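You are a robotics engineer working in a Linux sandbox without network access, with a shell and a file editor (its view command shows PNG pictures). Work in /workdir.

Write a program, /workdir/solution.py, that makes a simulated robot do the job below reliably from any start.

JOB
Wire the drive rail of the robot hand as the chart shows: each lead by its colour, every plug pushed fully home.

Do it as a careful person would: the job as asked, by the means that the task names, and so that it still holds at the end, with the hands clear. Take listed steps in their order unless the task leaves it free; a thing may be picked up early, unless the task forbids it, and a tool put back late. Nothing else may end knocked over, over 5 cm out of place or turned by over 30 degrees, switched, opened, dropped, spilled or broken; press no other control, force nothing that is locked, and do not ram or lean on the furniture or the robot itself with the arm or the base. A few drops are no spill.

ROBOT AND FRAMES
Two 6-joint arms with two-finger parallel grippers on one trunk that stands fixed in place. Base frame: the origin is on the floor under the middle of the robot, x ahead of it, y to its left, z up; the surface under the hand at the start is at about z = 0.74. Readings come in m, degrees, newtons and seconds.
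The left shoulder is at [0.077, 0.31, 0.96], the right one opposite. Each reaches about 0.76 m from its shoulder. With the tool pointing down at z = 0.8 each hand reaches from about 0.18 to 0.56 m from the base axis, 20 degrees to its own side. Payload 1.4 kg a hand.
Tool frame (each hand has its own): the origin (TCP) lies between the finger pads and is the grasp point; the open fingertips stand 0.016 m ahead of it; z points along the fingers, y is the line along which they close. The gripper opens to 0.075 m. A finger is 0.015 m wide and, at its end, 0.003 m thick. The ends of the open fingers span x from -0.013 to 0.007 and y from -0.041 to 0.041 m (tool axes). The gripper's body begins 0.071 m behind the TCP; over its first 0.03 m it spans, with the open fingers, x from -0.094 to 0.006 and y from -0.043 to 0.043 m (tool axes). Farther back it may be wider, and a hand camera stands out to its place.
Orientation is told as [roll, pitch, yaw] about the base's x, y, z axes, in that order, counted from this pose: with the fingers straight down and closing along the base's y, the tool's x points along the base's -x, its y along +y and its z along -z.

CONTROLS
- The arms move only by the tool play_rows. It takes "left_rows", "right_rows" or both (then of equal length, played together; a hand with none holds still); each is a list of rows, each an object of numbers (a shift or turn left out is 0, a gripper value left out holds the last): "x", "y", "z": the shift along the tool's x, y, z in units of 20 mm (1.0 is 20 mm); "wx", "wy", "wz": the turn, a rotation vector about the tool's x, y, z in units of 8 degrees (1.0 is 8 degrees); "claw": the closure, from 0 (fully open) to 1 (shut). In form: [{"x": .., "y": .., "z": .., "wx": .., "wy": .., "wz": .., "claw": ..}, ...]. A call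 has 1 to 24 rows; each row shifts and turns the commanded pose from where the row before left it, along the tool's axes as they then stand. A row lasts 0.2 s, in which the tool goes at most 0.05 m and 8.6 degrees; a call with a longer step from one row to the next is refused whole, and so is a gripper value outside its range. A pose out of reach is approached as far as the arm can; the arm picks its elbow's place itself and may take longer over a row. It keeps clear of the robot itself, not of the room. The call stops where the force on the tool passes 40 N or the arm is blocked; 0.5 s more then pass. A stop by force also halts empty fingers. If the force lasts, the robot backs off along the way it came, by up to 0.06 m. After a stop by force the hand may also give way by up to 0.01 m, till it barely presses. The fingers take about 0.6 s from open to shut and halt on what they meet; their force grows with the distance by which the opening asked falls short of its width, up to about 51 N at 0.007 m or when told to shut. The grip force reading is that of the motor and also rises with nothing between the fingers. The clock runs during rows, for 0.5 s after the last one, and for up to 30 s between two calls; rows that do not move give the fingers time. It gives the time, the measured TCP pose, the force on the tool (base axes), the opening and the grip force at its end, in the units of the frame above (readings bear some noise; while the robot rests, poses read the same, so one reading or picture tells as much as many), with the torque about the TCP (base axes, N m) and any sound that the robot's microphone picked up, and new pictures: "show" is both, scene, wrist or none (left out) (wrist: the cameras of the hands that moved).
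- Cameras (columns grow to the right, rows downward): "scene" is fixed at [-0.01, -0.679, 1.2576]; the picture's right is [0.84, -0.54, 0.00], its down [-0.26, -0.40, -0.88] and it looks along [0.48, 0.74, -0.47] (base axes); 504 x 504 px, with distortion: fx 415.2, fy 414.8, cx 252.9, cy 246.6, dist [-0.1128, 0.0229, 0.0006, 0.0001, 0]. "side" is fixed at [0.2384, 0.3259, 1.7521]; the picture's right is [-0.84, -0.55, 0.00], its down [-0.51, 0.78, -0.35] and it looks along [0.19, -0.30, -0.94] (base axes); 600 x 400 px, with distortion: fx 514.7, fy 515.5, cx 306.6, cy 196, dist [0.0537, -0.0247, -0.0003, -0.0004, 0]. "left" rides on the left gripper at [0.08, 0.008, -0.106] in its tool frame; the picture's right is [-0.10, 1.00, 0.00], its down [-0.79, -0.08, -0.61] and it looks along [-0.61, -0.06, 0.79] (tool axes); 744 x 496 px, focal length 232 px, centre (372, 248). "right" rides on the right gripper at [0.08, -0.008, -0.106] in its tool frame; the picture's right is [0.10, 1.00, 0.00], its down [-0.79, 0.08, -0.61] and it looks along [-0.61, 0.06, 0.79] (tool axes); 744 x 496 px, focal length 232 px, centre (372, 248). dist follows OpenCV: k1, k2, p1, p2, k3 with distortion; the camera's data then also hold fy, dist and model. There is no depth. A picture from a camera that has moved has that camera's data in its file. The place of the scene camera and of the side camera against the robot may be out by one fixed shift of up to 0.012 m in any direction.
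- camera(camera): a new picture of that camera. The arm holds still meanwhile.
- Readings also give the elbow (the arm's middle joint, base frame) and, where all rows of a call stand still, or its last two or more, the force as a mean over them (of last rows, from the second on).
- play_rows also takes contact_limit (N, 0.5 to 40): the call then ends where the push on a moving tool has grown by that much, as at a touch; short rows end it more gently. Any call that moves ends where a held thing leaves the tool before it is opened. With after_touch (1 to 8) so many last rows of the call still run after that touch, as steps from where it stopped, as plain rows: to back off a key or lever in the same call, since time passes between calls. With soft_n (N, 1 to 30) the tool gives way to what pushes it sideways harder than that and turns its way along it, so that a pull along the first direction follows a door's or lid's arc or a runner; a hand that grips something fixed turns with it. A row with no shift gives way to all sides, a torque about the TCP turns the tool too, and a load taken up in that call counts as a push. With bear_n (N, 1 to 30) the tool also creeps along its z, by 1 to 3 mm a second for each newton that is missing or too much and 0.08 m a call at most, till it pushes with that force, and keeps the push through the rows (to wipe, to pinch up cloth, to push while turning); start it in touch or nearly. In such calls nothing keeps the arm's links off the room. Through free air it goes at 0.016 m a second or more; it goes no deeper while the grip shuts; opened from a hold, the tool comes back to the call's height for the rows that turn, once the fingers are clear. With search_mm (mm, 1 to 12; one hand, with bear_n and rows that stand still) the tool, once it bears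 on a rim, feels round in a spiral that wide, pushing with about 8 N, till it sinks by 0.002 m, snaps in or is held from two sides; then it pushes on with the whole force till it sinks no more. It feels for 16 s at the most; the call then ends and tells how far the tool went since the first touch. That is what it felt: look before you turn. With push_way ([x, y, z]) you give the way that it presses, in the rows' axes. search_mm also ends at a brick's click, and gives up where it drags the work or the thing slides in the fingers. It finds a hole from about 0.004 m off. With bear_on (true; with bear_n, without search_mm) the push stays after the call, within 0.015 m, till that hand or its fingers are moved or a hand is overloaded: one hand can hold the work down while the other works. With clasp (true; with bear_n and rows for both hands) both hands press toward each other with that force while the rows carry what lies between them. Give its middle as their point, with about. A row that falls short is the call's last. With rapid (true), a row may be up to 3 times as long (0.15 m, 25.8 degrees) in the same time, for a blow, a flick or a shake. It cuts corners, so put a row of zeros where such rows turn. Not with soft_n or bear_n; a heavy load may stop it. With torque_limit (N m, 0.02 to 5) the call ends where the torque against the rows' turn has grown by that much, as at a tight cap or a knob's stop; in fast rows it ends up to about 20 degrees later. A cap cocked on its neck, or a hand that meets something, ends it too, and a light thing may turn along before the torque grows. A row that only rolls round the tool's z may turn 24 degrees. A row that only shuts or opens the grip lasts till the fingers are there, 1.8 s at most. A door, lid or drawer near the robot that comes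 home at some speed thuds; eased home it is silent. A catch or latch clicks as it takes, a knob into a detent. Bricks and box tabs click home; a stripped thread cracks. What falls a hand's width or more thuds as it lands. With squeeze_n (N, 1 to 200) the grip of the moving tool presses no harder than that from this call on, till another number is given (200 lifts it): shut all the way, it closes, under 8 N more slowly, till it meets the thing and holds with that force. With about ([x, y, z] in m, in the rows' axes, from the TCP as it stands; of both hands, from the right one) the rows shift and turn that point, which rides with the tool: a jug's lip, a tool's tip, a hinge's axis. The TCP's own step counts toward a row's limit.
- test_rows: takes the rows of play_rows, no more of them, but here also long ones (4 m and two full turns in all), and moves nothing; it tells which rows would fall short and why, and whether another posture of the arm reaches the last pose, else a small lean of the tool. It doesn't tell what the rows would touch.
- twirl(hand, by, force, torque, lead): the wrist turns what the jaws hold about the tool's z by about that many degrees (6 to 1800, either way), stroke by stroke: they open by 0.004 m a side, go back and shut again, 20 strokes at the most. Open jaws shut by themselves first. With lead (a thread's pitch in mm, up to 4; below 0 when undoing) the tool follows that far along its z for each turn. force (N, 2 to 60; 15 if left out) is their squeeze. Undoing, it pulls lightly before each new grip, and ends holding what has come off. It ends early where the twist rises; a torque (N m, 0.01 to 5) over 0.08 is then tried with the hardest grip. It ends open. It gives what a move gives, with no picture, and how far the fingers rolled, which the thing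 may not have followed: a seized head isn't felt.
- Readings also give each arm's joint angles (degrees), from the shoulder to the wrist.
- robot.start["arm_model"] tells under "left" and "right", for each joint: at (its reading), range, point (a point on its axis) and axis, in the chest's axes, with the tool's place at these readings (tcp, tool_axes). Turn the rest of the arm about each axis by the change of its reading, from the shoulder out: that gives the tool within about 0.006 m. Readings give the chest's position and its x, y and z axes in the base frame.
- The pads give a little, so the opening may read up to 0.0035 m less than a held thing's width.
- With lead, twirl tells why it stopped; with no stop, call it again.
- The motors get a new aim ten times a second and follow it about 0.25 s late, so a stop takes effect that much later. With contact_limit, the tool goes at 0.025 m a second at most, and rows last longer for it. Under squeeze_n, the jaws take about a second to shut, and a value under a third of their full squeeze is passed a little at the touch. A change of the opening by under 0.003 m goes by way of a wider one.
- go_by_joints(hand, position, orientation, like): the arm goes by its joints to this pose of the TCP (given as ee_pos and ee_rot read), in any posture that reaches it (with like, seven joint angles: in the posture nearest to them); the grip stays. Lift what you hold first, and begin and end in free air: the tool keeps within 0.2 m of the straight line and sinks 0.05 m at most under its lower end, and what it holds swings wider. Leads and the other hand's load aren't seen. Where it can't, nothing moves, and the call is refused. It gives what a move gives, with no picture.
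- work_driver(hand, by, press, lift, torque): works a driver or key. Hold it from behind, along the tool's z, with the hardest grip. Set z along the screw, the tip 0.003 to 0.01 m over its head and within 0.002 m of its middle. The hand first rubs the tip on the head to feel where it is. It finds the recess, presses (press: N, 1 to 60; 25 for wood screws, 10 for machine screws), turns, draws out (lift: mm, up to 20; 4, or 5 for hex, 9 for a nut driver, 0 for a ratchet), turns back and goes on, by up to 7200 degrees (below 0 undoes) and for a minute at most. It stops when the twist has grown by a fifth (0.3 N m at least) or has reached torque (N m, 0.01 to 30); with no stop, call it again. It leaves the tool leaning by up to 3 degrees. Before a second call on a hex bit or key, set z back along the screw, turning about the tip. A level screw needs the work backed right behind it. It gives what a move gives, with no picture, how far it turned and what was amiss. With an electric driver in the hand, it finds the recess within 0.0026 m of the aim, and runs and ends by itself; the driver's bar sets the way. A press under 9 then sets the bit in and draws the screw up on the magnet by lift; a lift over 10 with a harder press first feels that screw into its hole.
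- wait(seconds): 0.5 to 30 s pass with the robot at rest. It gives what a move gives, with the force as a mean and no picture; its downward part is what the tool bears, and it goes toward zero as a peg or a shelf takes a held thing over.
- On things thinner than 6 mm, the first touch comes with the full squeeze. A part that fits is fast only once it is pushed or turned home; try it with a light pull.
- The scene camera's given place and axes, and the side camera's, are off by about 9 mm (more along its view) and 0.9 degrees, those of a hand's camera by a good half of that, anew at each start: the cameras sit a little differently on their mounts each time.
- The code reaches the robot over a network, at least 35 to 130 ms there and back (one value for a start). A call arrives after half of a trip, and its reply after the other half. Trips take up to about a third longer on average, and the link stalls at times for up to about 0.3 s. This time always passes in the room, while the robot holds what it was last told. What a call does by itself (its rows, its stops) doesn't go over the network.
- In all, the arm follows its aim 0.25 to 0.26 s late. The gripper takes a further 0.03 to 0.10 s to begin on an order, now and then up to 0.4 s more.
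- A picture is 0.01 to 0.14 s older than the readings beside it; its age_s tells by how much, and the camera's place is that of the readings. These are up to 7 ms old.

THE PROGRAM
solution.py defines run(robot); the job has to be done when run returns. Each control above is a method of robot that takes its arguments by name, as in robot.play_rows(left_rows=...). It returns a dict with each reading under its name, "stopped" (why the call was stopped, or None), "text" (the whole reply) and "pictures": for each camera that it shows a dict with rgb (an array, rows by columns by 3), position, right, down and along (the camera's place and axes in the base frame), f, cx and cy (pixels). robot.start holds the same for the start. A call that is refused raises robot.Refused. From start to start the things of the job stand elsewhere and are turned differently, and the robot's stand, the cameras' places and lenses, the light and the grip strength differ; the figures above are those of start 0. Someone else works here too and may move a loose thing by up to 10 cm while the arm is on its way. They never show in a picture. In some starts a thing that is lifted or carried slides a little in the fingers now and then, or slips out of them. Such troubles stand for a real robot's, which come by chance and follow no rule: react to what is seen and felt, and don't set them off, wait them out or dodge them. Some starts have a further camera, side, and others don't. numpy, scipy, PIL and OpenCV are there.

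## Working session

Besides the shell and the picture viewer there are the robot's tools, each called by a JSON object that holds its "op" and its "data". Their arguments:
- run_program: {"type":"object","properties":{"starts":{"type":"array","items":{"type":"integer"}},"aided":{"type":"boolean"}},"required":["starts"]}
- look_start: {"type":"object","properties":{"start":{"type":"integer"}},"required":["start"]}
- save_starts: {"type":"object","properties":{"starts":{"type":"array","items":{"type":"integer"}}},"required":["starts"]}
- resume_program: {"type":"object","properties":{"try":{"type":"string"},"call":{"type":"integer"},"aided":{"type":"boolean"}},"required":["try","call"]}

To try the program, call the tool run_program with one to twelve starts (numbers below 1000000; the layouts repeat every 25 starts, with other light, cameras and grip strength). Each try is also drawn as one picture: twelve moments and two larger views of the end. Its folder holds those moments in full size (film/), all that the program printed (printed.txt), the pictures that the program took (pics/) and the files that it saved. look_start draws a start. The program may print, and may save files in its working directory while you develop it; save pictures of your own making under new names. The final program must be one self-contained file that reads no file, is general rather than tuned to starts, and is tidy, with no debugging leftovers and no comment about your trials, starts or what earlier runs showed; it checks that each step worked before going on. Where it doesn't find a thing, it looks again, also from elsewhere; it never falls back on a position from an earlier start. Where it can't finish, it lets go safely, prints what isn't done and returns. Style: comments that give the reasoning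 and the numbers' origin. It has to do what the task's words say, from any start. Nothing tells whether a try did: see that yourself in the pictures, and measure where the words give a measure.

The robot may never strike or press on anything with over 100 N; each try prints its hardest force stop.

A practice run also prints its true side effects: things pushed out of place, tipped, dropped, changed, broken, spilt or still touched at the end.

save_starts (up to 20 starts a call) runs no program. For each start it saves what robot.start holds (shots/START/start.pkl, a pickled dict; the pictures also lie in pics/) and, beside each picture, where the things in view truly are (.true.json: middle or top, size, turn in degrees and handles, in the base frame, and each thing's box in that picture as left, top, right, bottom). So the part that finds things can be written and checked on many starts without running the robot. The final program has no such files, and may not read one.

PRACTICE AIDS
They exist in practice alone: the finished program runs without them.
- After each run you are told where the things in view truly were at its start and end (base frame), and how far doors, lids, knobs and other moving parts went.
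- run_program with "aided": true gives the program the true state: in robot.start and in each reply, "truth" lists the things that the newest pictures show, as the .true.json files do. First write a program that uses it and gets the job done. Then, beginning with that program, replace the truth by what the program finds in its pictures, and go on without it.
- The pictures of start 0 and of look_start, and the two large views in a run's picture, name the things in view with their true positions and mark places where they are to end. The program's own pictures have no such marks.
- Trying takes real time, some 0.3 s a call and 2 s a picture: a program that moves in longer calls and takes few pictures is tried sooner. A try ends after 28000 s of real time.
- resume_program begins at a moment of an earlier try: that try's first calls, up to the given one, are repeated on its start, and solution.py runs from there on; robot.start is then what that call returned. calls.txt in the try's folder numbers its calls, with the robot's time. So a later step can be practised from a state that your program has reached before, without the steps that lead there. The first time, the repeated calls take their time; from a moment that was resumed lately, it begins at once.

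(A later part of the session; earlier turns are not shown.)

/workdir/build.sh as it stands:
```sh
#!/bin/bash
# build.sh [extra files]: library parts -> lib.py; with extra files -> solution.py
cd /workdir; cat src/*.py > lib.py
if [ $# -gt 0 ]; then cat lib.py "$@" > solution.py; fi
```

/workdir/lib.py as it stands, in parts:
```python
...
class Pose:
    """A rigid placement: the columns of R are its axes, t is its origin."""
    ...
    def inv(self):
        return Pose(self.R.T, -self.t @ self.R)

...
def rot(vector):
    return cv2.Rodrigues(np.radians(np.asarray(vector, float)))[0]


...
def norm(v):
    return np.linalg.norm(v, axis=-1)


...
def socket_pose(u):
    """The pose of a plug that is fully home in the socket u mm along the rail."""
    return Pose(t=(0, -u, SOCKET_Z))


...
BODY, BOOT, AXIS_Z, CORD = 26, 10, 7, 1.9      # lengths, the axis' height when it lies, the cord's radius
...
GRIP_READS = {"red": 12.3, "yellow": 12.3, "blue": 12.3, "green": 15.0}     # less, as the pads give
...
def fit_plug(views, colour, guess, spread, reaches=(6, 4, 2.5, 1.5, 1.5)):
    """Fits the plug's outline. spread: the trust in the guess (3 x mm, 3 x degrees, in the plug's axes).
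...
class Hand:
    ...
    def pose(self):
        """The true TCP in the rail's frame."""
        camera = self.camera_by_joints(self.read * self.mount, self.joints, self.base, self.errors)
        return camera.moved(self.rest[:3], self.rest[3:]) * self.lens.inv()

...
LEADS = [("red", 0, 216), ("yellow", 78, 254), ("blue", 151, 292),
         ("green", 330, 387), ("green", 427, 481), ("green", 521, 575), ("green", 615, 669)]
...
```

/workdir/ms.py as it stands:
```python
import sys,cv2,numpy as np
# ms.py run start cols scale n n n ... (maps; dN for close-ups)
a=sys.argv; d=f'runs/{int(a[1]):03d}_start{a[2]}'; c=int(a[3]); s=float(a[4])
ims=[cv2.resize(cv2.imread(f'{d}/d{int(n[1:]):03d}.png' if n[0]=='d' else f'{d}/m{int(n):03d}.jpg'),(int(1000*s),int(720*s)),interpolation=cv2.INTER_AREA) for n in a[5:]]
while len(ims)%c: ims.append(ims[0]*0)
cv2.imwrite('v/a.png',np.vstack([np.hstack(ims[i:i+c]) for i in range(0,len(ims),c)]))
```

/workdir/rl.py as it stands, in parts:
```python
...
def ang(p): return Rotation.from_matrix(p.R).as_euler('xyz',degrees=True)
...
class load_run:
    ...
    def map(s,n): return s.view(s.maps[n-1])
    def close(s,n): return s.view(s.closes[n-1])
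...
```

```bash
cd /workdir && grep -h "heard" runs/017_start*/log.txt | sed 's/.*\(heard[^|]*\).*/\1/' | sort | uniq -c | sort -rn | head; grep -h " shut:" runs/017_start*/log.txt | awk '{for(i=1;i<=NF;i++) if($i=="share") s=$(i+1); if (s<0.75) print}' | cut -c1-170; ls runs/017_start48 | grep -v "^[dm][0-9]"; grep -h STOP runs/017_start*/log.txt | cut -c1-220
```

```text
      2 heard: pop
      1 heard: snap 
  68 r d2 shut: [-119.3 -310.4    6.6] [  0.1  -0.1 -14.3] share 0.58 heel 2.07 covered 0.00 ahead 0.21 high 0.59 w 15.0 n 36 
  123 r d5 shut: [ -39.1 -441.7    7.3] [  0.1   0.  -35.9] share 0.74 heel 2.15 covered 0.00 ahead -1.51 high 0.37 w 15.0 n 21 
  185 r d8 shut: [ -87.2 -494.8    6.8] [ 0.  -0.2  1.1] share 0.67 heel 1.79 covered 0.00 ahead 1.18 high 0.29 w 15.1 n 35 
  272 r d12 shut: [ -35.8 -403.3    7.3] [-0.2 -0.2 27.6] share 0.71 heel 4.12 covered 0.00 ahead 4.64 high 2.31 w 15.0 n 26 
  276 r d13 shut: [ -35.  -403.8    7.6] [-0.1  0.1 27.6] share 0.72 heel 3.25 covered 0.00 ahead -1.71 high 1.16 w 15.0 n 26 
  338 r d16 shut: [-105.6 -553.9    6.8] [  0.3  -0.1 -13.1] share 0.73 heel 2.23 covered 0.00 ahead 1.08 high 0.74 w 15.1 n 19 
  409 r d20 shut: [ -93.8 -552.9    6.7] [-0.1 -0.1 -9. ] share 0.70 heel 1.98 covered 0.00 ahead 0.35 high 0.47 w 15.0 n 22 
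  459 r d23 shut: [ -94.2 -632.9    6.3] [  0.    0.  -60.8] share 0.41 heel 2.20 covered 0.00 ahead -1.18 high 0.69 w 15.0 n 7 
  588 r d28 shut: [-126.7 -636.3    6.3] [-0.5 -0.   0.2] share 0.64 heel 2.54 covered 0.00 ahead 0.08 high 1.06 w 15.1 n 23 
  653 r d32 shut: [-128.1 -735.6    6.2] [ -0.9  -0.1 -73.5] share 0.62 heel 1.02 covered 0.00 ahead -1.90 high -0.44 w 15.1 n 7 
  758 l d38 shut: [ -29.8 -216.     7.6] [ 0.3 -0.1 15.9] share 0.69 heel 2.30 covered 0.00 ahead 0.47 high 0.29 w 12.2 n 18 
  818 l d41 shut: [ -68.5 -125.6    7.7] [ -0.3  -0.2 -29.2] share 0.70 heel 1.27 covered 0.00 ahead -0.26 high -0.79 w 12.2 n 29 
  939 l d48 shut: [ -49.3 -190.5    7. ] [  0.2  -0.1 -25.8] share 0.56 heel 1.63 covered 0.30 ahead 0.24 high 0.12 w 12.6 n 28 
  958 l d50 shut: [ -49.3 -190.5    7.2] [  0.4   0.  -26.6] share 0.61 heel 2.80 covered 0.22 ahead 0.81 high 1.11 w 12.6 n 28 
  1000 l d53 shut: [ -85.7 -220.8    7.2] [  0.3  -0.  -43.6] share 0.61 heel 1.34 covered 0.11 ahead -0.35 high -0.28 w 12.6 n 13 
  1020 l d55 shut: [ -85.8 -222.1    6.8] [  0.    0.  -45.5] share 0.65 heel 1.45 covered 0.12 ahead -1.26 high -0.00 w 12.6 n 11 
  1375 l d66 shut: [-199.6  -46.2    6.4] [ -0.5   0.  107.2] share 0.63 heel 0.98 covered 0.00 ahead 2.05 high -0.54 w 12.8 n 0 
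  1476 l d69 shut: [-132.7  -39.9    7.1] [ 0.1 -0.1 68.3] share 0.73 heel 1.26 covered 0.00 ahead 2.00 high -0.28 w 12.6 n 6 
  1560 l d74 shut: [-141.1   21.8    6.3] [ -0.2   0.1 114.7] share 0.56 heel 1.36 covered 0.00 ahead -0.16 high -0.15 w 12.8 n 0 
  1614 l d76 shut: [-70.7  22.1   7.3] [ 0.   0.  56.9] share 0.29 heel 0.85 covered 0.00 ahead 1.94 high -1.05 w 12.6 n 0 
  1851 l d84 shut: [-68.4  24.6   7.4] [ 0.   0.1 57. ] share 0.43 heel 2.51 covered 0.00 ahead 1.36 high 0.53 w 12.6 n 0 
  1924 r d87 shut: [ -20.1 -693.3    8.2] [  0.   -0.2 -17.9] share 0.74 heel 2.36 covered 0.00 ahead 3.27 high -0.34 w 15.0 n 8 
  1995 r d92 shut: [ -18.1 -696.8    7.7] [  0.2  -0.2 -18.2] share 0.69 heel 2.16 covered 0.00 ahead 3.32 high -0.06 w 15.1 n 7 
  2219 r d99 shut: [ -12.6 -581.5    7.2] [  0.2  -0.  -11.1] share 0.52 heel 2.24 covered 0.00 ahead 2.20 high 0.48 w 15.1 n 15 
  178 r d8 shut: [ -43.5 -498.3    7.3] [ 0.1 -0.1 -6. ] share 0.67 heel 2.93 covered 0.00 ahead 1.21 high 1.15 w 15.1 n 26 
  214 r d11 shut: [ -12.8 -444.9    7.6] [-0.3 -0.  -1.7] share 0.48 heel 2.08 covered 0.00 ahead 1.87 high -0.05 w 15.0 n 22 
  291 r d14 shut: [ -81.2 -565.1    7. ] [-0.1 -0.1 -4.8] share 0.57 heel 2.89 covered 0.00 ahead 0.95 high 1.42 w 15.1 n 18 
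  331 r d17 shut: [ -74.7 -622.9    7.3] [  0.   -0.1 -51.2] share 0.67 heel 2.16 covered 0.00 ahead 1.47 high 0.44 w 15.0 n 6 
  394 r d20 shut: [ -79.7 -658.7    6.8] [-0.1 -0.1 17.9] share 0.58 heel 2.25 covered 0.00 ahead 1.49 high 0.77 w 15.0 n 34 
  441 r d23 shut: [ -56.1 -710.6    6.8] [  0.    0.1 -40.5] share 0.42 heel 1.88 covered 0.00 ahead 0.50 high 0.40 w 15.0 n 5 
  671 l d36 shut: [-125.  -180.4    6.9] [  1.5  -0.1 -65.7] share 0.72 heel 1.54 covered 0.00 ahead 2.13 high -0.01 w 12.5 n 13 
  1036 l d57 shut: [-44.2 -66.9   7. ] [ -0.4  -0.1 -18.4] share 0.74 heel 2.20 covered 0.00 ahead 5.34 high 0.47 w 12.3 n 34 
  64 r d2 shut: [ -97.1 -388.5    6.7] [  0.1  -0.2 -22. ] share 0.66 heel 1.28 covered 0.00 ahead 0.69 high -0.21 w 15.1 n 31 
  102 r d5 shut: [ -25.1 -318.7    6.5] [ 0.   0.1 20.8] share 0.52 heel 1.57 covered 0.00 ahead 0.90 high 0.06 w 15.0 n 19 
  165 r d8 shut: [-125.7 -426.9    6.9] [ 0.  -0.1  4.3] share 0.66 heel 1.48 covered 0.00 ahead 1.55 high -0.05 w 15.0 n 40 
  206 r d11 shut: [ -73.5 -530.     6.7] [  0.2   0.  -50.4] share 0.61 heel 1.70 covered 0.00 ahead 0.86 high 0.18 w 15.0 n 7 
  266 r d14 shut: [ -39.4 -557.3    7. ] [  0.1  -0.1 -18.6] share 0.61 heel 1.53 covered 0.00 ahead 0.77 high 0.02 w 15.0 n 16 
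  306 r d17 shut: [ -53.8 -605.6    6.8] [  0.2  -0.1 -32.9] share 0.58 heel 2.01 covered 0.00 ahead 0.92 high 0.52 w 15.0 n 6 
  364 r d20 shut: [ -55.2 -652.8    7.1] [-0.1 -0.2  3.9] share 0.64 heel 1.59 covered 0.00 ahead 4.70 high -0.10 w 15.1 n 15 
  369 r d21 shut: [ -55.4 -651.5    7.4] [-0.  -0.1  4. ] share 0.72 heel 2.48 covered 0.00 ahead 0.92 high 0.49 w 15.0 n 17 
  410 r d24 shut: [ -44.6 -705.8    5.7] [  0.7   0.1 -33.8] share 0.15 heel 12.81 covered 0.00 ahead 9.91 high 11.04 w 0.0 n 7 
  431 r d26 shut: [ -39.6 -706.6    6. ] [  0.6   0.  -33.3] share 0.12 heel 12.58 covered 0.00 ahead 13.80 high 10.73 w 0.0 n 7 
  471 r d29 shut: [ -31.3 -712.7    7.3] [  1.3   0.  -33.5] share 0.03 heel 4.98 covered 0.00 ahead 4.12 high 3.02 w 0.0 n 6 
  492 r d31 shut: [ -42.7 -740.1    4.8] [  0.5   0.1 -44.7] share 0.31 heel 12.45 covered 0.00 ahead 8.79 high 10.68 w 0.0 n 7 
  533 r d34 shut: [ -40.3 -744.     5.8] [  0.9   0.  -44.9] share 0.11 heel 12.29 covered 0.00 ahead 12.80 high 10.49 w 0.0 n 7 
  556 r d36 shut: [ -35.3 -750.7    5.8] [  0.1   0.1 -44.8] share 0.15 heel 12.79 covered 0.00 ahead 10.74 high 11.01 w 0.0 n 7 
  616 r d39 shut: [ -66.9 -271.8    6.9] [ 0.4 -0.1  6.7] share 0.71 heel 1.35 covered 0.00 ahead 4.28 high -0.28 w 12.3 n 23 
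  621 r d40 shut: [ -66.4 -273.     7.1] [-0.1  0.1  6.9] share 0.74 heel 3.25 covered 0.00 ahead 2.29 high 1.53 w 12.3 n 23 
  792 l d51 shut: [-123.6 -178.8    7.4] [  0.1   0.1 -65.3] share 0.69 heel 1.52 covered 0.00 ahead -2.25 high -0.38 w 12.4 n 14 
  887 l d57 shut: [-90.8 -95.3   8.1] [ -0.    0.  -45.1] share 0.73 heel 3.07 covered 0.00 ahead -2.92 high 0.50 w 12.2 n 16 
  972 r d60 shut: [ -31.3 -758.7    4. ] [  0.1   0.1 -42.5] share 0.42 heel 11.93 covered 0.00 ahead 8.09 high 10.14 w 0.0 n 7 
  995 r d62 shut: [ -26.4 -757.4    5.6] [  1.2   0.  -42.2] share 0.10 heel 12.53 covered 0.00 ahead 11.48 high 10.72 w 0.0 n 7 
  1041 r d65 shut: [ -27.6 -764.7    4.4] [  0.2   0.1 -42.8] share 0.32 heel 12.11 covered 0.00 ahead 7.44 high 10.37 w 0.0 n 7 
  1065 r d67 shut: [ -24.6 -764.6    5.4] [  0.5  -0.  -42.7] share 0.12 heel 12.00 covered 0.00 ahead 10.93 high 10.24 w 0.0 n 7 
  1112 r d70 shut: [ -19.9 -760.2    6.8] [  0.6  -0.  -41.1] share 0.08 heel 15.09 covered 0.00 ahead 9.98 high 13.31 w 0.0 n 7 
  1135 r d72 shut: [ -23.8 -764.9    6.5] [ -0.4  -0.1 -42.3] share 0.63 heel 0.80 covered 0.00 ahead -0.92 high -0.64 w 15.0 n 6 
  70 r d2 shut: [ -45.  -295.1    7.2] [-0.3  0.  33.9] share 0.69 heel 1.31 covered 0.00 ahead 0.48 high -0.40 w 12.4 n 21 
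  113 l d5 shut: [ -38.7 -232.4    7.6] [-0.1 -0.2 18.4] share 0.73 heel 1.42 covered 0.00 ahead 0.19 high -0.58 w 12.4 n 24 
  225 l d12 shut: [ -83.7 -151.9    7.1] [ -0.   -0.2 -32.3] share 0.73 heel 1.18 covered 0.00 ahead 0.52 high -0.29 w 12.4 n 33 
  360 r d20 shut: [ -85.6 -242.3    5.3] [ 0.   0.  51.9] share 0.14 heel 2.67 covered 0.14 ahead 1.38 high 1.16 w 15.1 n 9 
  398 r d23 shut: [ -88.8 -240.5    7.1] [ 0.   0.  53.8] share 0.33 heel 3.09 covered 0.04 ahead 1.44 high 1.43 w 15.1 n 10 
  437 r d26 shut: [-104.5 -239.8    7. ] [ 0.1  0.1 61.5] share 0.34 heel 1.52 covered 0.03 ahead -0.90 high -0.05 w 15.1 n 16 
  456 r d28 shut: [-105.2 -241.2    6.5] [-0.2  0.  60.4] share 0.34 heel 2.79 covered 0.05 ahead 0.04 high 1.27 w 15.1 n 16 
  514 l d31 shut: [-167.4    1.6    6.9] [ 0.1 -0.1 26.9] share 0.72 heel 0.87 covered 0.00 ahead 1.01 high -0.60 w 12.4 n 9 
  655 r d38 shut: [-156.7 -263.7    7.2] [-0.1 -0.1 76.4] share 0.65 heel 2.48 covered 0.00 ahead 0.43 high 0.87 w 15.1 n 11 
  721 r d41 shut: [-117.8 -424.7    6.3] [ 0.1 -0.  20.4] share 0.70 heel 2.15 covered 0.00 ahead 1.17 high 0.65 w 15.1 n 28 
  758 r d44 shut: [ -40.4 -508.8    7.4] [  0.2  -0.1 -30.1] share 0.74 heel 2.75 covered 0.00 ahead 1.33 high 0.91 w 15.1 n 16 
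  820 r d47 shut: [-136.4 -578.8    6.9] [ 0.  -0.2 22. ] share 0.73 heel 3.11 covered 0.00 ahead 1.36 high 1.59 w 14.9 n 33 
  942 r d55 shut: [-119.  -457.5    8.3] [-3.3  0.  76.6] share 0.11 heel 15.56 covered 0.00 ahead 12.31 high 12.34 w 3.8 n 15 
  1027 r d59 shut: [-125.2 -454.8    6.9] [-0.6  0.1 72.6] share 0.68 heel 14.92 covered 0.00 ahead 4.38 high 13.12 w 2.2 n 15 
  1078 r d62 shut: [-118.2 -441.7    7.8] [-0.9  0.1 70.7] share 0.16 heel 15.04 covered 0.00 ahead 4.76 high 12.47 w 0.0 n 13 
  1341 r d69 shut: [-117.  -436.3    8. ] [-0.9  0.1 74.1] share 0.52 heel 15.28 covered 0.00 ahead 6.00 high 12.46 w 0.0 n 13 
  1368 r d71 shut: [-116.2 -434.1    8.1] [-0.8  0.  74.1] share 0.25 heel 15.22 covered 0.00 ahead 5.60 high 12.36 w 0.0 n 13 
  1480 r d76 shut: [-100.5 -440.6    9. ] [-1.  -0.  71.4] share 0.09 heel 15.26 covered 0.00 ahead 7.68 high 11.49 w 0.0 n 10 
  1535 r d79 shut: [ -86.1 -454.1    8. ] [-0.8  0.1 60.1] share 0.52 heel 15.10 covered 0.00 ahead 8.83 high 12.32 w 0.0 n 10 
  64 l d2 shut: [ -77.7 -126.1    6.8] [  0.   -0.1 -10.1] share 0.65 heel 2.18 covered 0.00 ahead 2.32 high 0.68 w 12.2 n 44 
  104 l d5 shut: [ -78.5 -184.9    6.9] [  0.    0.  -43.2] share 0.71 heel 2.37 covered 0.00 ahead 0.95 high 0.86 w 12.6 n 9 
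  158 l d8 shut: [-87.5 -24.5   6.8] [  0.1  -0.1 -16.9] share 0.63 heel 2.04 covered 0.00 ahead 2.15 high 0.53 w 12.2 n 37 
  201 l d11 shut: [-85.1  22.4   6.7] [ 0.4  0.1 61.8] share 0.73 heel 1.84 covered 0.00 ahead -0.15 high 0.37 w 12.6 n 5 
  384 r d23 shut: [ -64.7 -712.5    6.8] [ -0.1   0.  -44.1] share 0.49 heel 1.63 covered 0.00 ahead 0.14 high 0.13 w 15.1 n 9 
  890 r d45 shut: [-152.3 -261.9    6.6] [ 0.1 -0.  86.9] share 0.68 heel 1.23 covered 0.00 ahead 0.24 high -0.26 w 15.1 n 16 
  1043 r d54 shut: [ -86.1 -380.8    7.8] [-0.2 -0.  59.1] share 0.70 heel 1.99 covered 0.00 ahead -0.05 high -0.27 w 15.1 n 13 
  1268 r d64 shut: [-128.1 -634.5    7.9] [  0.5  -0.  -73.2] share 0.08 heel 14.99 covered 0.00 ahead 4.05 high 12.27 w 0.0 n 11 
  1376 r d69 shut: [-195.  -625.2    8.8] [  -0.2   -0.1 -100. ] share 0.49 heel 2.06 covered 0.00 ahead -1.93 high -1.14 w 15.1 n 5 
  164 l d8 shut: [-32.3 -86.8   7.4] [  0.2  -0.  -15.8] share 0.59 heel 1.94 covered 0.00 ahead 1.73 high 0.08 w 12.6 n 45 
  220 l d12 shut: [ -65.9 -151.     7.1] [  0.1  -0.  -23.1] share 0.72 heel 1.84 covered 0.00 ahead 2.26 high 0.29 w 12.2 n 37 
  273 r d15 shut: [ -47.9 -386.9    7.6] [-0.1 -0.1 30.8] share 0.56 heel 2.41 covered 0.00 ahead 1.29 high 0.38 w 14.8 n 19 
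  311 r d18 shut: [ -26.1 -317.5    7. ] [-0.1 -0.  20.6] share 0.47 heel 1.63 covered 0.00 ahead 1.17 high 0.11 w 15.1 n 16 
  368 r d21 shut: [ -64.6 -659.6    7.6] [-0.1 -0.1 21.1] share 0.63 heel 1.46 covered 0.00 ahead 1.64 high -0.58 w 15.1 n 34 
  466 r d27 shut: [ -44.2 -554.3    7.4] [  0.1  -0.1 -27.6] share 0.54 heel 1.67 covered 0.00 ahead 0.17 high -0.19 w 15.1 n 14 
  505 r d30 shut: [ -63.3 -601.7    7.1] [  0.2  -0.1 -39.2] share 0.65 heel 1.36 covered 0.00 ahead -0.44 high -0.18 w 15.1 n 6 
  563 r d33 shut: [ -19.4 -452.     6.5] [-0.2 -0.1  7.8] share 0.25 heel 1.68 covered 0.00 ahead 0.86 high 0.19 w 13.3 n 21 
  666 r d37 shut: [ -63.7 -488.8    7.5] [-0.   0.1 -6.6] share 0.60 heel 1.17 covered 0.00 ahead -0.52 high -0.92 w 13.0 n 25 
  707 r d39 shut: [ -74.4 -462.2    6.3] [ 0.  -0.   2.1] share 0.69 heel 1.08 covered 0.00 ahead 1.48 high -0.41 w 15.1 n 28 
  791 r d44 shut: [ -57.2 -519.1    7.7] [  0.2  -0.1 -43. ] share 0.60 heel 1.36 covered 0.00 ahead -0.65 high -0.85 w 15.1 n 7 
  907 l d51 shut: [-199.1 -171.2    7.9] [  0.   0. -87.] share 0.69 heel 2.93 covered 0.00 ahead -0.10 high 0.55 w 12.6 n 25 
calls.txt
film
film.png
log.txt
looks.pkl
pics
printed.txt
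rec.pkl
solution.py
    STOP right [ -42.2 -522.8   49.8] stopped in row 3 (right hand): the arm was blocked; the commanded pose is now the measured one
    STOP right [ -23.6 -617.6   54.8] stopped in row 3 (right hand): the arm was blocked; the commanded pose is now the measured one
    STOP right [-126.4 -708.    30.8] stopped in row 3 (right hand): the force on the tool passed its limit at 45 N (the readings are from after the
    STOP right [ -27.1 -667.7   54.9] heard: snap | stopped in row 3 (right hand): the arm was blocked; the commanded pose is now the measured one
    STOP left [-29.  -76.7  56.9] stopped in row 4 (left hand): the arm was blocked; the commanded pose is now the measured one
    STOP left [-28.3 -76.2  56.5] stopped in row 17 (left hand): the arm was blocked; the commanded pose is now the measured one
    STOP left [-26.3 -75.5  51.5] stopped in row 4 (left hand): the force on the tool passed its limit at 40 N (the readings are from after the 
    STOP left [-22.6 -77.8  51.7] stopped in row 3 (left hand): the arm was blocked; the commanded pose is now the measured one
    STOP right [ -23.6 -573.6   53.7] stopped in row 3 (right hand): the arm was blocked; the commanded pose is now the measured one
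    STOP right [ -32.6 -750.    31.9] stopped in row 1 (right hand): the force on the tool passed its limit at 40 N (the readings are from after the
    STOP right [ -23.8 -577.6   53.7] stopped in row 3 (right hand): the arm was blocked; the commanded pose is now the measured one
    STOP right [ -25.6 -521.4   52.6] stopped in row 3 (right hand): the arm was blocked; the commanded pose is now the measured one
    STOP right [-134.7 -614.2   30. ] stopped in row 1 (right hand): the force on the tool passed its limit at 48 N (the readings are from after the
```

```bash
cd /workdir && cat pr.sh | head -5; ./tr.sh 17 48 | cut -c1-1200; ./tr.sh 17 44 | cut -c1-1300
```

```text
#!/bin/bash
# pr.sh run start
cat runs/$(printf %03d $1)_start$2/log.txt | sed 's/  */ /g; s/\[ /[/g; s/ \]/]/g; s/-0\. /0 /g; s/\. / /g; s/\.\]/]/g' | sed "s/|\? *\(left\|right\) joints allow.*//" | cut -c1-${3:-260}

('yellow', 78, 254) m4:78 c0.00 l [-91,-123] y-10 IN | m6:254 c0.00 l [-90,-177] y-43 IN | 
('red', 0, 216) m10:216 c0.00 l [-101,-21] y-17 IN | m12:0 c0.00 l [-86,5] y61 IN | 
('blue', 151, 292) m16:151 c0.00 r [-76,-275] y14 IN | m18:292 c0.00 r [-71,-326] y-27 IN | 
('green', 615, 669) m22:615 c0.00 r [-112,-644] y8 IN | m24:669 c0.00 r [-76,-704] y-44 IN | 
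('green', 521, 575) m29:521 c0.00 N [-165,-552] y20 turn m33:521 c0.00 N [-151,-552] y15 turn m37:521 c0.00 r [-142,-552] y9 d29pinch(-35,-5); m41:521 c0.00 N [-174,-553] y13 turn m45:575 c0.00 N [-147,-593] y8 turn m49:575 c0.00 r [-140,-594] y9 d34pinch(-35,-6); m53:521 c0.00 N [-159,-550] y2 turn m57:521 c0.00 N [-140,-539] y-3 turn m61:521 c0.00 r [-141,-539] y-5 d39pinch(-35,3); 
('green', 330, 387) m65:387 c0.00 r [-123,-374] y-6 IN | m67:330 c0.01 r [-123,-272] y72 d43pinch(-34,-7); m69:330 c0.00 r [-152,-276] y86 IN | 
('green', 427, 481) m74:481 c0.00 r [-139,-496] y-5 IN | m76:427 c0.02 r [-61,-400] y37 d50pinch(-32,-13); m78:427 c0.02 r [-79,-394] y50 d51pinch(-29,-20); m80:427 c0.02 r [-96,-391] y59 d53shut(s0.78 c0.0 a4 h2 w14.8); IN | 
 (seats) 
('green', 521, 575) m89:521 c0.00 N [-174,-537] y-2 turn m93:521 c0.00 r [-131,-527] y-8 STOP IN | m95:575 c0.03 r [-133,-621] y-77 d61pinch(-33,10)EMPTY; m97:575 c0.03 r [-134,-622] y-77 d62pinch(-34,10)EMPTY; m99:575 c0.03 r [-134,-623] y-74 STOP d64shut(s0.08 c0.0 a4 h12 w0.0); m101:575 c0.03 r [-134,-626] y-74 d65pinch(-34,8); m103:575 c0.03 r [-154,-624] y-82 d66pinch(-32,13); m105:575 c0.00 r [-175,-619] y-92 d67pinch(-30,18); m107:575 c0.00 r [-191,-611] y-100 IN | 
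521:0.5/0.98 (seats)

('blue', 151, 292) m4:292 c0.00 r [-56,-302] y34 IN | m6:151 c0.00 l [-52,-235] y19 IN | 
('yellow', 78, 254) m10:78 c0.00 l [-75,-66] y-14 IN | m12:254 c0.02 l [-66,-145] y-24 d10pinch(-34,6); m14:254 c0.00 l [-96,-145] y-32 IN | 
('green', 330, 387) m18:387 c0.00 r [-77,-380] y-48 IN | m20:330 c0.00 F [-19,-332] y-51 d17pinch(-49,-8)EMPTY; m22:330 c0.01 F [-19,-315] y-42 d18pinch(-48,-15); m24:330 c0.02 r [-93,-255] y54 d20shut(s0.14 c0.14 a1 h1 w15.1); m26:330 c0.02 r [-94,-255] y54 d21pinch(-30,-40)EMPTY; m28:330 c0.01 r [-96,-253] y53 d23shut(s0.33 c0.04 a1 h1 w15.1); m30:330 c0.01 r [-96,-252] y54 d24pinch(-30,-40); m32:330 c0.01 r [-110,-255] y61 d26shut(s0.34 c0.03 a-1 h-0 w15.1); m34:330 c0.01 r [-111,-255] y61 d28shut(s0.34 c0.05 a0 h1 w15.1); m36:330 c0.01 r [-112,-254] y61 d29pinch(-43,-26); 
('red', 0, 216) m40:0 c0.00 l [-180,-4] y27 IN | m42:216 c0.07 l [-135,-149] y-8 d33pinch(-50,7); m44:216 c0.00 l [-205,-159] y-86 IN | 
 (seats) 
('green', 330, 387) m53:330 c0.00 r [-158,-278] y76 IN | 
('green', 427, 481) m58:427 c0.00 r [-130,-431] y20 IN | m60:481 c0.00 r [-52,-503] y-30 IN | 
('green', 521, 575) m65:575 c0.00 r [-149,-584] y22 miss miss miss STOP IN | m67:521 c0.04 r [-132,-470] y76 d52pinch(-34,-10)EMPTY; m69:521 c0.05 r [-131,-470] y73 d53pinch(-34,-8)EMPTY; m71:521 c0.04 r [-132,-469] y76 d55shut(s0.11 c0.0 a12 h12 w3.8); m73:521 c0.04 r [-129,-465] y77 d56pinch(-34,-10); m75:521 c0.03 r [-132,-470] y74 d57pinch(-34,-8); m77:521 c0.04 r [-131,-471] y73 d59shut(s0.68 c0.0 a4 h13 w2.2); m79:521 c0.02 r [-128,-467] y74 d60pinch(-34,-8)EMPTY; m81:521 c0.00 r [-125,-455] y71 d62shut(s0.16 c0.0 a5 h12 w0.0); m83:521 c0.00 r [-122,-452] y71 d63pinch(-34,-7); 
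151:1.1/0.72 481:2.7/0.82 (seats) again again 
151:2.1/0.68 481:0.8/0.97 (seats) again again 
 (seats) 
('green', 521, 575) m100:521 c0.00 r [-122,-450] y75 d69shut(s0.52 c0.0 a6 h12 w0.0); m102:521 c0.00 r [-120,-448] y74 d71shut(s0.25 c0.0 a6 h12 w0.0); m104:521 c0.00 r [-118,-445] y72 d72pinch(-49,-11); m106:521 c0.02 r [-115,-446] y73 d73pinch(-49,-11); m108:521 c0.02 r [-112,-446] y74 d74pinch(-49,-12); m110:521 c0.03 r [-107,-452] y71 d76shut(s0.09 c0.0 a8 h11 w0.0); m112:521 c0.03 r [-104,-450] y69 d77pinch(-51,-41); m114:521 c0.00 r [-94,-468] y59 d79shut(s0.52 c0.0 a9 h12 w0.0); m116:521 c0.01 r [-91,-465] y59 d80pinch(-70,-39)EMPTY; 
427:3.2/0.37 481:9.1/0.22 (seats) again 
 (seats)
```

```bash
cd /workdir && python ms.py 17 44 3 0.5 67 83 100 24 32 d26
```

```text
(no output)
```

View /workdir/v/a.png

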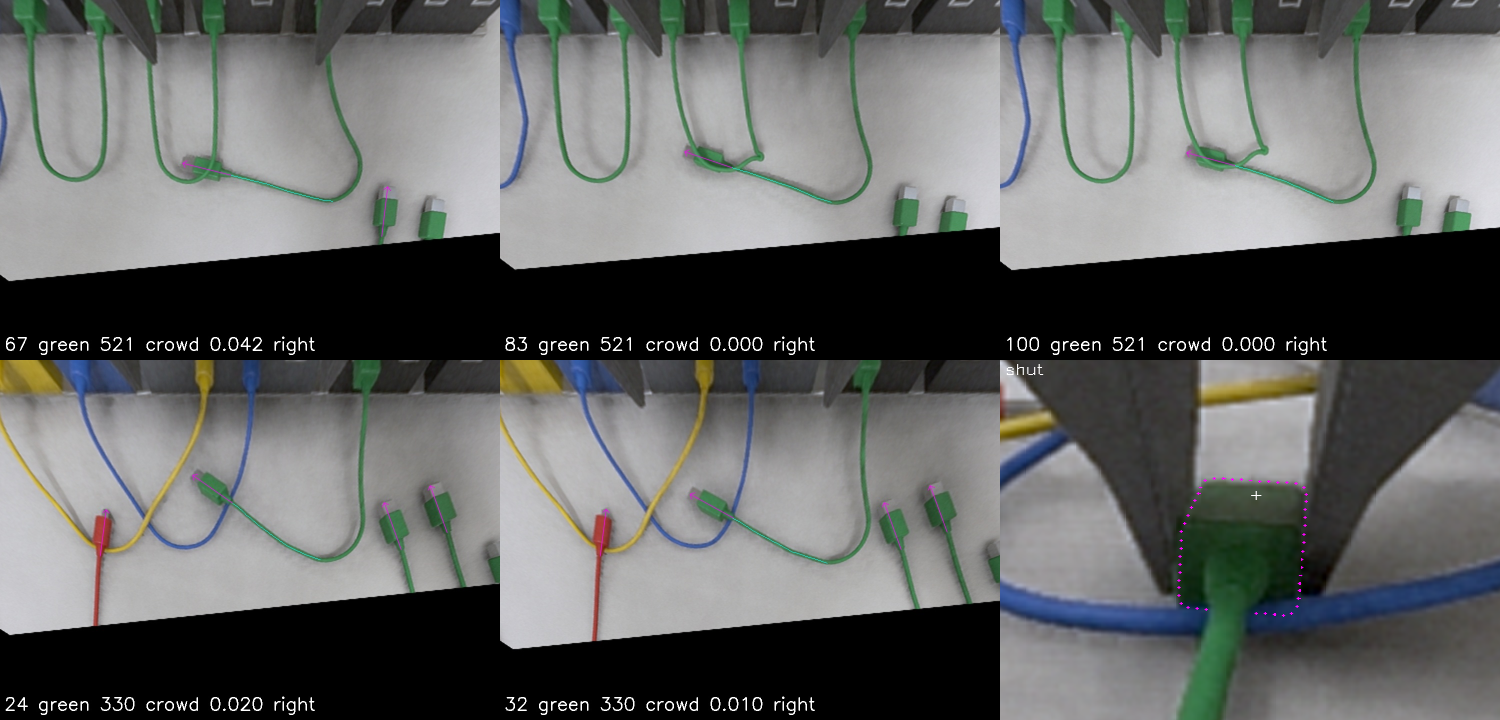

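```bash
cd /workdir && ./build.sh && cat > m34.py <<'E'
from rl import *
def tilted(plug,t):
    edge=Pose(t=(0 if t>0 else -BODY,0,-AXIS_Z))
    return plug*edge*Pose(rot((0,t,0)))*edge.inv()
rows=[]
for st in (38,41,43,44,48,49):
    V=load_run(17,st)
    for n,r in enumerate(V.closes,1):
        if r['name']!='shut' or abs(r['width']-GRIP_READS[r['colour']])>1: continue
        v=V.close(n); p=v.r['plug']; c=r['colour']
        hov=V.close(n-1).r['plug']; tool=v.r['tool']
        heading=hov.R[:,0]*[1,1,0]; side=tool.R[:,1]*np.sign(tool.R[:,1]@hov.R[:,1]); up=np.cross(heading,side); up/=norm(up)
        g=Pose(np.c_[np.cross(side,up),side,up],tool(tool.inv()(hov.t)*[1,0,1]))
        sh=[fit_plug([v],c,tilted(g,t),(1,.05,.7,.1,.3,.1),(4,2.5,1.5,1.5))[1] for t in (-10,-5,0,5,10,15)]
        rows.append((st,n,c,*sh))
        if max(sh)>sh[2]+.12: print(st,n,c,np.round(sh,2).tolist())
a=np.array([r[3:] for r in rows]); print(len(a),np.round(np.median(a,0),2).tolist())
E
time python m34.py
```

```text
38 74 red [0.47, 0.49, 0.56, 0.69, 0.78, 0.66]
38 76 red [0.25, 0.28, 0.33, 0.42, 0.49, 0.27]
38 84 red [0.28, 0.36, 0.43, 0.56, 0.55, 0.52]
127 [0.45, 0.56, 0.73, 0.49, 0.43, 0.37]
real	0m18.089s
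user	0m17.533s
sys	0m0.510s
```

```bash
cd /workdir && cat > m35.py <<'E'
from rl import *
def tilted(plug,t):
    edge=Pose(t=(0 if t>0 else -BODY,0,-AXIS_Z))
    return plug*edge*Pose(rot((0,t,0)))*edge.inv()
ims=[]
for st,ns in ((44,(20,23,26,28)),(38,(74,76,84,23)),(41,(23,))):
    V=load_run(17,st)
    for n in ns:
        r=V.closes[n-1]
        v=V.close(n); p=v.r['plug']; c=r['colour']
        hov=V.close(n-1).r['plug']; tool=v.r['tool']
        heading=hov.R[:,0]*[1,1,0]; side=tool.R[:,1]*np.sign(tool.R[:,1]@hov.R[:,1]); up=np.cross(heading,side); up/=norm(up)
        g=Pose(np.c_[np.cross(side,up),side,up],tool(tool.inv()(hov.t)*[1,0,1]))
        sh=[fit_plug([v],c,tilted(g,t),(3,.05,1.5,.1,.3,.1),(6,4,2.5,1.5,1.5))[1] for t in (-10,-5,0,5,10,15,20)]
        s=g
        for reaches in ((8,5,3,2,1.5),(3,2,1.5),(3,2,1.5)): s,share=fit_plug([v],c,s,(2,.3,3,.3,4,.3),reaches)
        print(st,n,c,np.round(sh,2).tolist(),round(share,2),(g.inv()*s).t,ang(g.inv()*s),'hover',round(V.closes[n-2]['share'],2))
E
time python m35.py
```

```text
44 20 green [0.18, 0.2, 0.36, 0.35, 0.26, 0.27, 0.23] 0.35 [-2.7  0.6  4.5] [ 0.   3.1 -0.1] hover 0.86
44 23 green [0.27, 0.26, 0.35, 0.3, 0.36, 0.28, 0.27] 0.38 [1.1 0.4 0.2] [-0.1  0.2 -0. ] hover 0.83
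44 26 green [0.25, 0.28, 0.3, 0.41, 0.32, 0.35, 0.23] 0.46 [-0.6  0.3  0.8] [-0.1  3.9 -0. ] hover 0.85
44 28 green [0.31, 0.32, 0.31, 0.49, 0.42, 0.27, 0.3] 0.54 [ 1.   0.4 -0. ] [-0.1  4.8 -0.2] hover 0.96
38 74 red [0.46, 0.48, 0.56, 0.72, 0.77, 0.67, 0.58] 0.77 [ 1.5 -0.3 -2.1] [-0.   8.5 -0.3] hover 0.86
38 76 red [0.27, 0.28, 0.36, 0.42, 0.49, 0.46, 0.25] 0.49 [ 0.3 -0.6  0.9] [-0.   0.2 -0.1] hover 0.7
38 84 red [0.33, 0.37, 0.38, 0.58, 0.59, 0.53, 0.27] 0.78 [-2.1  0.1 -3.9] [-0.1 19.4 -0.4] hover 0.75
38 23 green [0.36, 0.39, 0.42, 0.42, 0.45, 0.45, 0.11] 0.51 [ 2.4  0.6 -1.3] [0.  2.  0.2] hover 1.0
41 23 green [0.35, 0.41, 0.45, 0.46, 0.45, 0.17, 0.14] 0.49 [-1.9  0.3  1.4] [-0.1 -0.   0.1] hover 0.99
real	0m2.145s
user	0m2.123s
sys	0m0.234s
```

```bash
cd /workdir && cat > m36.py <<'E'
from rl import *
for st in (44,38):
  V=load_run(17,st)
  for n,r in enumerate(V.maps,1):
    if r['name']!='end': continue
    v=V.map(n); out=[]
    for c,*ss in LEADS:
      for u in ss:
        if abs(v.pose.t[1]+u)<160:
            a,sa=fit_plug([v],c,socket_pose(u),[3]+[.3]*5)
            if -a.t[0]<0.6 and sa>.6: continue
            fits=[fit_plug([v],c,socket_pose(u)*Pose(rot((0,0,yaw)))*Pose(t=(-6,0,0)),(3,1.5,1.5,.3,3,5)) for yaw in (-12,0,12)]
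            b,sb=max(fits,key=lambda f:f[1])
            if max(sa,sb)>.15: out.append(f'{u}({v.pose.t[1]+u:.0f}): {-a.t[0]:.1f}/{sa:.2f} | {b.t-socket_pose(u).t}{ang(b)[1:]}/{sb:.2f}')
    if out: print(st,n,'; '.join(out).replace('  ',' '))
E
python m36.py
```

```text
44 45 0(-41): -0.2/0.60 | [ 0.1 -0.  0.2][-0.3 -0.6]/0.59; 78(37): -0.5/0.46 | [-4.  0.3 -0.1][-1.3 2. ]/0.31
44 46 78(-119): -0.6/0.33 | [-0.1 -1.3 0.6][ 0. -0.8]/0.36; 151(-46): -0.7/0.25 | [-0.2 -1.1 0.8][0.1 0.5]/0.31
44 84 78(34): -0.4/0.58 | [-0.  0.4 1.6][-1.1 0.9]/0.59
44 85 78(-119): -0.5/0.34 | [-0.1 -1.  0.7][-0.1 -0.2]/0.33; 151(-46): -0.7/0.28 | [-0.3 -0.5 1.2][0.7 2.1]/0.32
44 86 481(86): 3.2/0.49 | [-3.6 -0.1 1.3][3.1 3.3]/0.97
44 87 481(-122): 2.7/0.81 | [-2.6 0.2 -0.3][-2.  1.8]/0.97
44 88 78(35): -0.4/0.57 | [0.1 0.4 1.4][-1.1 0.8]/0.59
44 89 78(-118): -0.6/0.34 | [ 0. -1.1 0.9][-0.3 -0.5]/0.35; 151(-45): -0.9/0.30 | [ 0.2 -0.5 1.1][ 0.2 -1.3]/0.31
44 91 481(-123): 0.7/0.97 | [-0.8 -0.  0.7][-0.3 -1.1]/0.97
44 92 78(35): -0.4/0.57 | [-0.  0.4 1.6][-1.  0.7]/0.60
44 93 78(-118): -0.5/0.34 | [-0.2 -1.1 0.8][-0.3 -0.1]/0.35; 151(-45): -0.9/0.29 | [ 0.2 -0.5 0.9][-0. -1.2]/0.31
44 117 78(36): -0.4/0.58 | [0.1 0.4 1.3][-1.2 0.9]/0.59
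44 118 78(-119): -0.5/0.35 | [-0.1 -0.9 0.8][-0.4 -0.2]/0.35; 151(-46): -0.9/0.31 | [ 0.2 -0.4 1. ][ 0. -1.2]/0.31
44 119 427(32): 3.1/0.36 | [-2.7 -0.7 0.3][-0.6 7. ]/0.81; 481(86): -0.2/0.11 | [-8.1 -1.6 -0.6][-3.2 11.3]/0.96
44 120 481(-120): 8.9/0.05 | [-7.7 -1.8 -1.4][-5.3 12.4]/0.97
44 121 78(34): -0.4/0.60 | [0. 0.4 1.4][-1.2 1. ]/0.59
44 122 78(-119): -0.6/0.32 | [-0.2 -0.9 1. ][-0.3 0.2]/0.35; 151(-46): -0.8/0.31 | [ 0. -0.6 1. ][ 0.2 -1.3]/0.31
44 123 481(87): -0.5/0.12 | [-8.2 -1.5 -0.5][-3.3 11.1]/0.94
44 124 481(-119): 7.9/0.03 | [-7.6 -1.8 -1.4][-5.3 12. ]/0.97
38 132 78(38): 2.8/0.73 | [-2.8 0.1 1. ][-2.7 0.8]/0.74
38 133 78(-121): 2.7/0.62 | [-3.4 -1.6 2. ][-1.6 -0.4]/0.76
38 134 387(-14): 1.0/0.67 | [-0.5 0.6 -0.4][-1.1 -2.8]/0.98
38 135 575(-37): 0.8/0.87 | [-1.1 0.2 0.7][0.1 0.2]/0.88; 669(57): 1.0/1.00 | [-1.5 0.3 1.5][ 0.8 -0.4]/1.00
38 136 78(34): -0.7/0.55 | [0.2 0.5 1.5][-0.7 -0.8]/0.59
38 137 78(-123): -0.4/0.50 | [-2.1 -0.3 0.8][-0.1 -0.8]/0.55
38 138 387(-12): 1.1/0.80 | [-1.4 0.4 0.8][-1.7 -2.9]/0.98
38 139 575(-37): 7.4/0.80 | [-6.6 0.4 -1. ][-5.7 -1.8]/0.88
38 140 78(33): -0.7/0.56 | [0.2 0.5 1.7][-0.6 -0.7]/0.60
38 141 78(-123): -0.4/0.49 | [-2.5 -0.6 0.9][ 0.1 -1. ]/0.55
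38 143 575(-37): 2.9/0.28 | [-10.6 -0.  -3.2][-1.  1.6]/0.71
38 166 78(34): -0.7/0.55 | [0.3 0.4 1.4][-0.7 -0.5]/0.60
38 167 78(-121): -0.4/0.51 | [-2.1 -0.8 1.3][-0.3 -0.7]/0.58
38 169 575(-37): 2.9/0.31 | [-10.7 -0.1 -3. ][-1.2 1.5]/0.71
38 170 78(33): -0.5/0.56 | [0.1 0.4 1.3][-0.8 -0.7]/0.58
38 171 78(-123): -0.3/0.48 | [-2. -0.6 0.9][-0.4 0.3]/0.57
38 174 78(40): -0.7/0.59 | [0.3 0.3 1.3][-0.7 -0.2]/0.60
38 175 78(-123): -0.5/0.55 | [-2.1 -0.5 0.9][ 0. -0.1]/0.56
38 190 78(32): -0.8/0.58 | [0.4 0.2 1.6][-0.6 -0.3]/0.59
38 191 78(-124): -0.4/0.56 | [-2.1 -0.7 1.1][ 0.1 -0.1]/0.57
```

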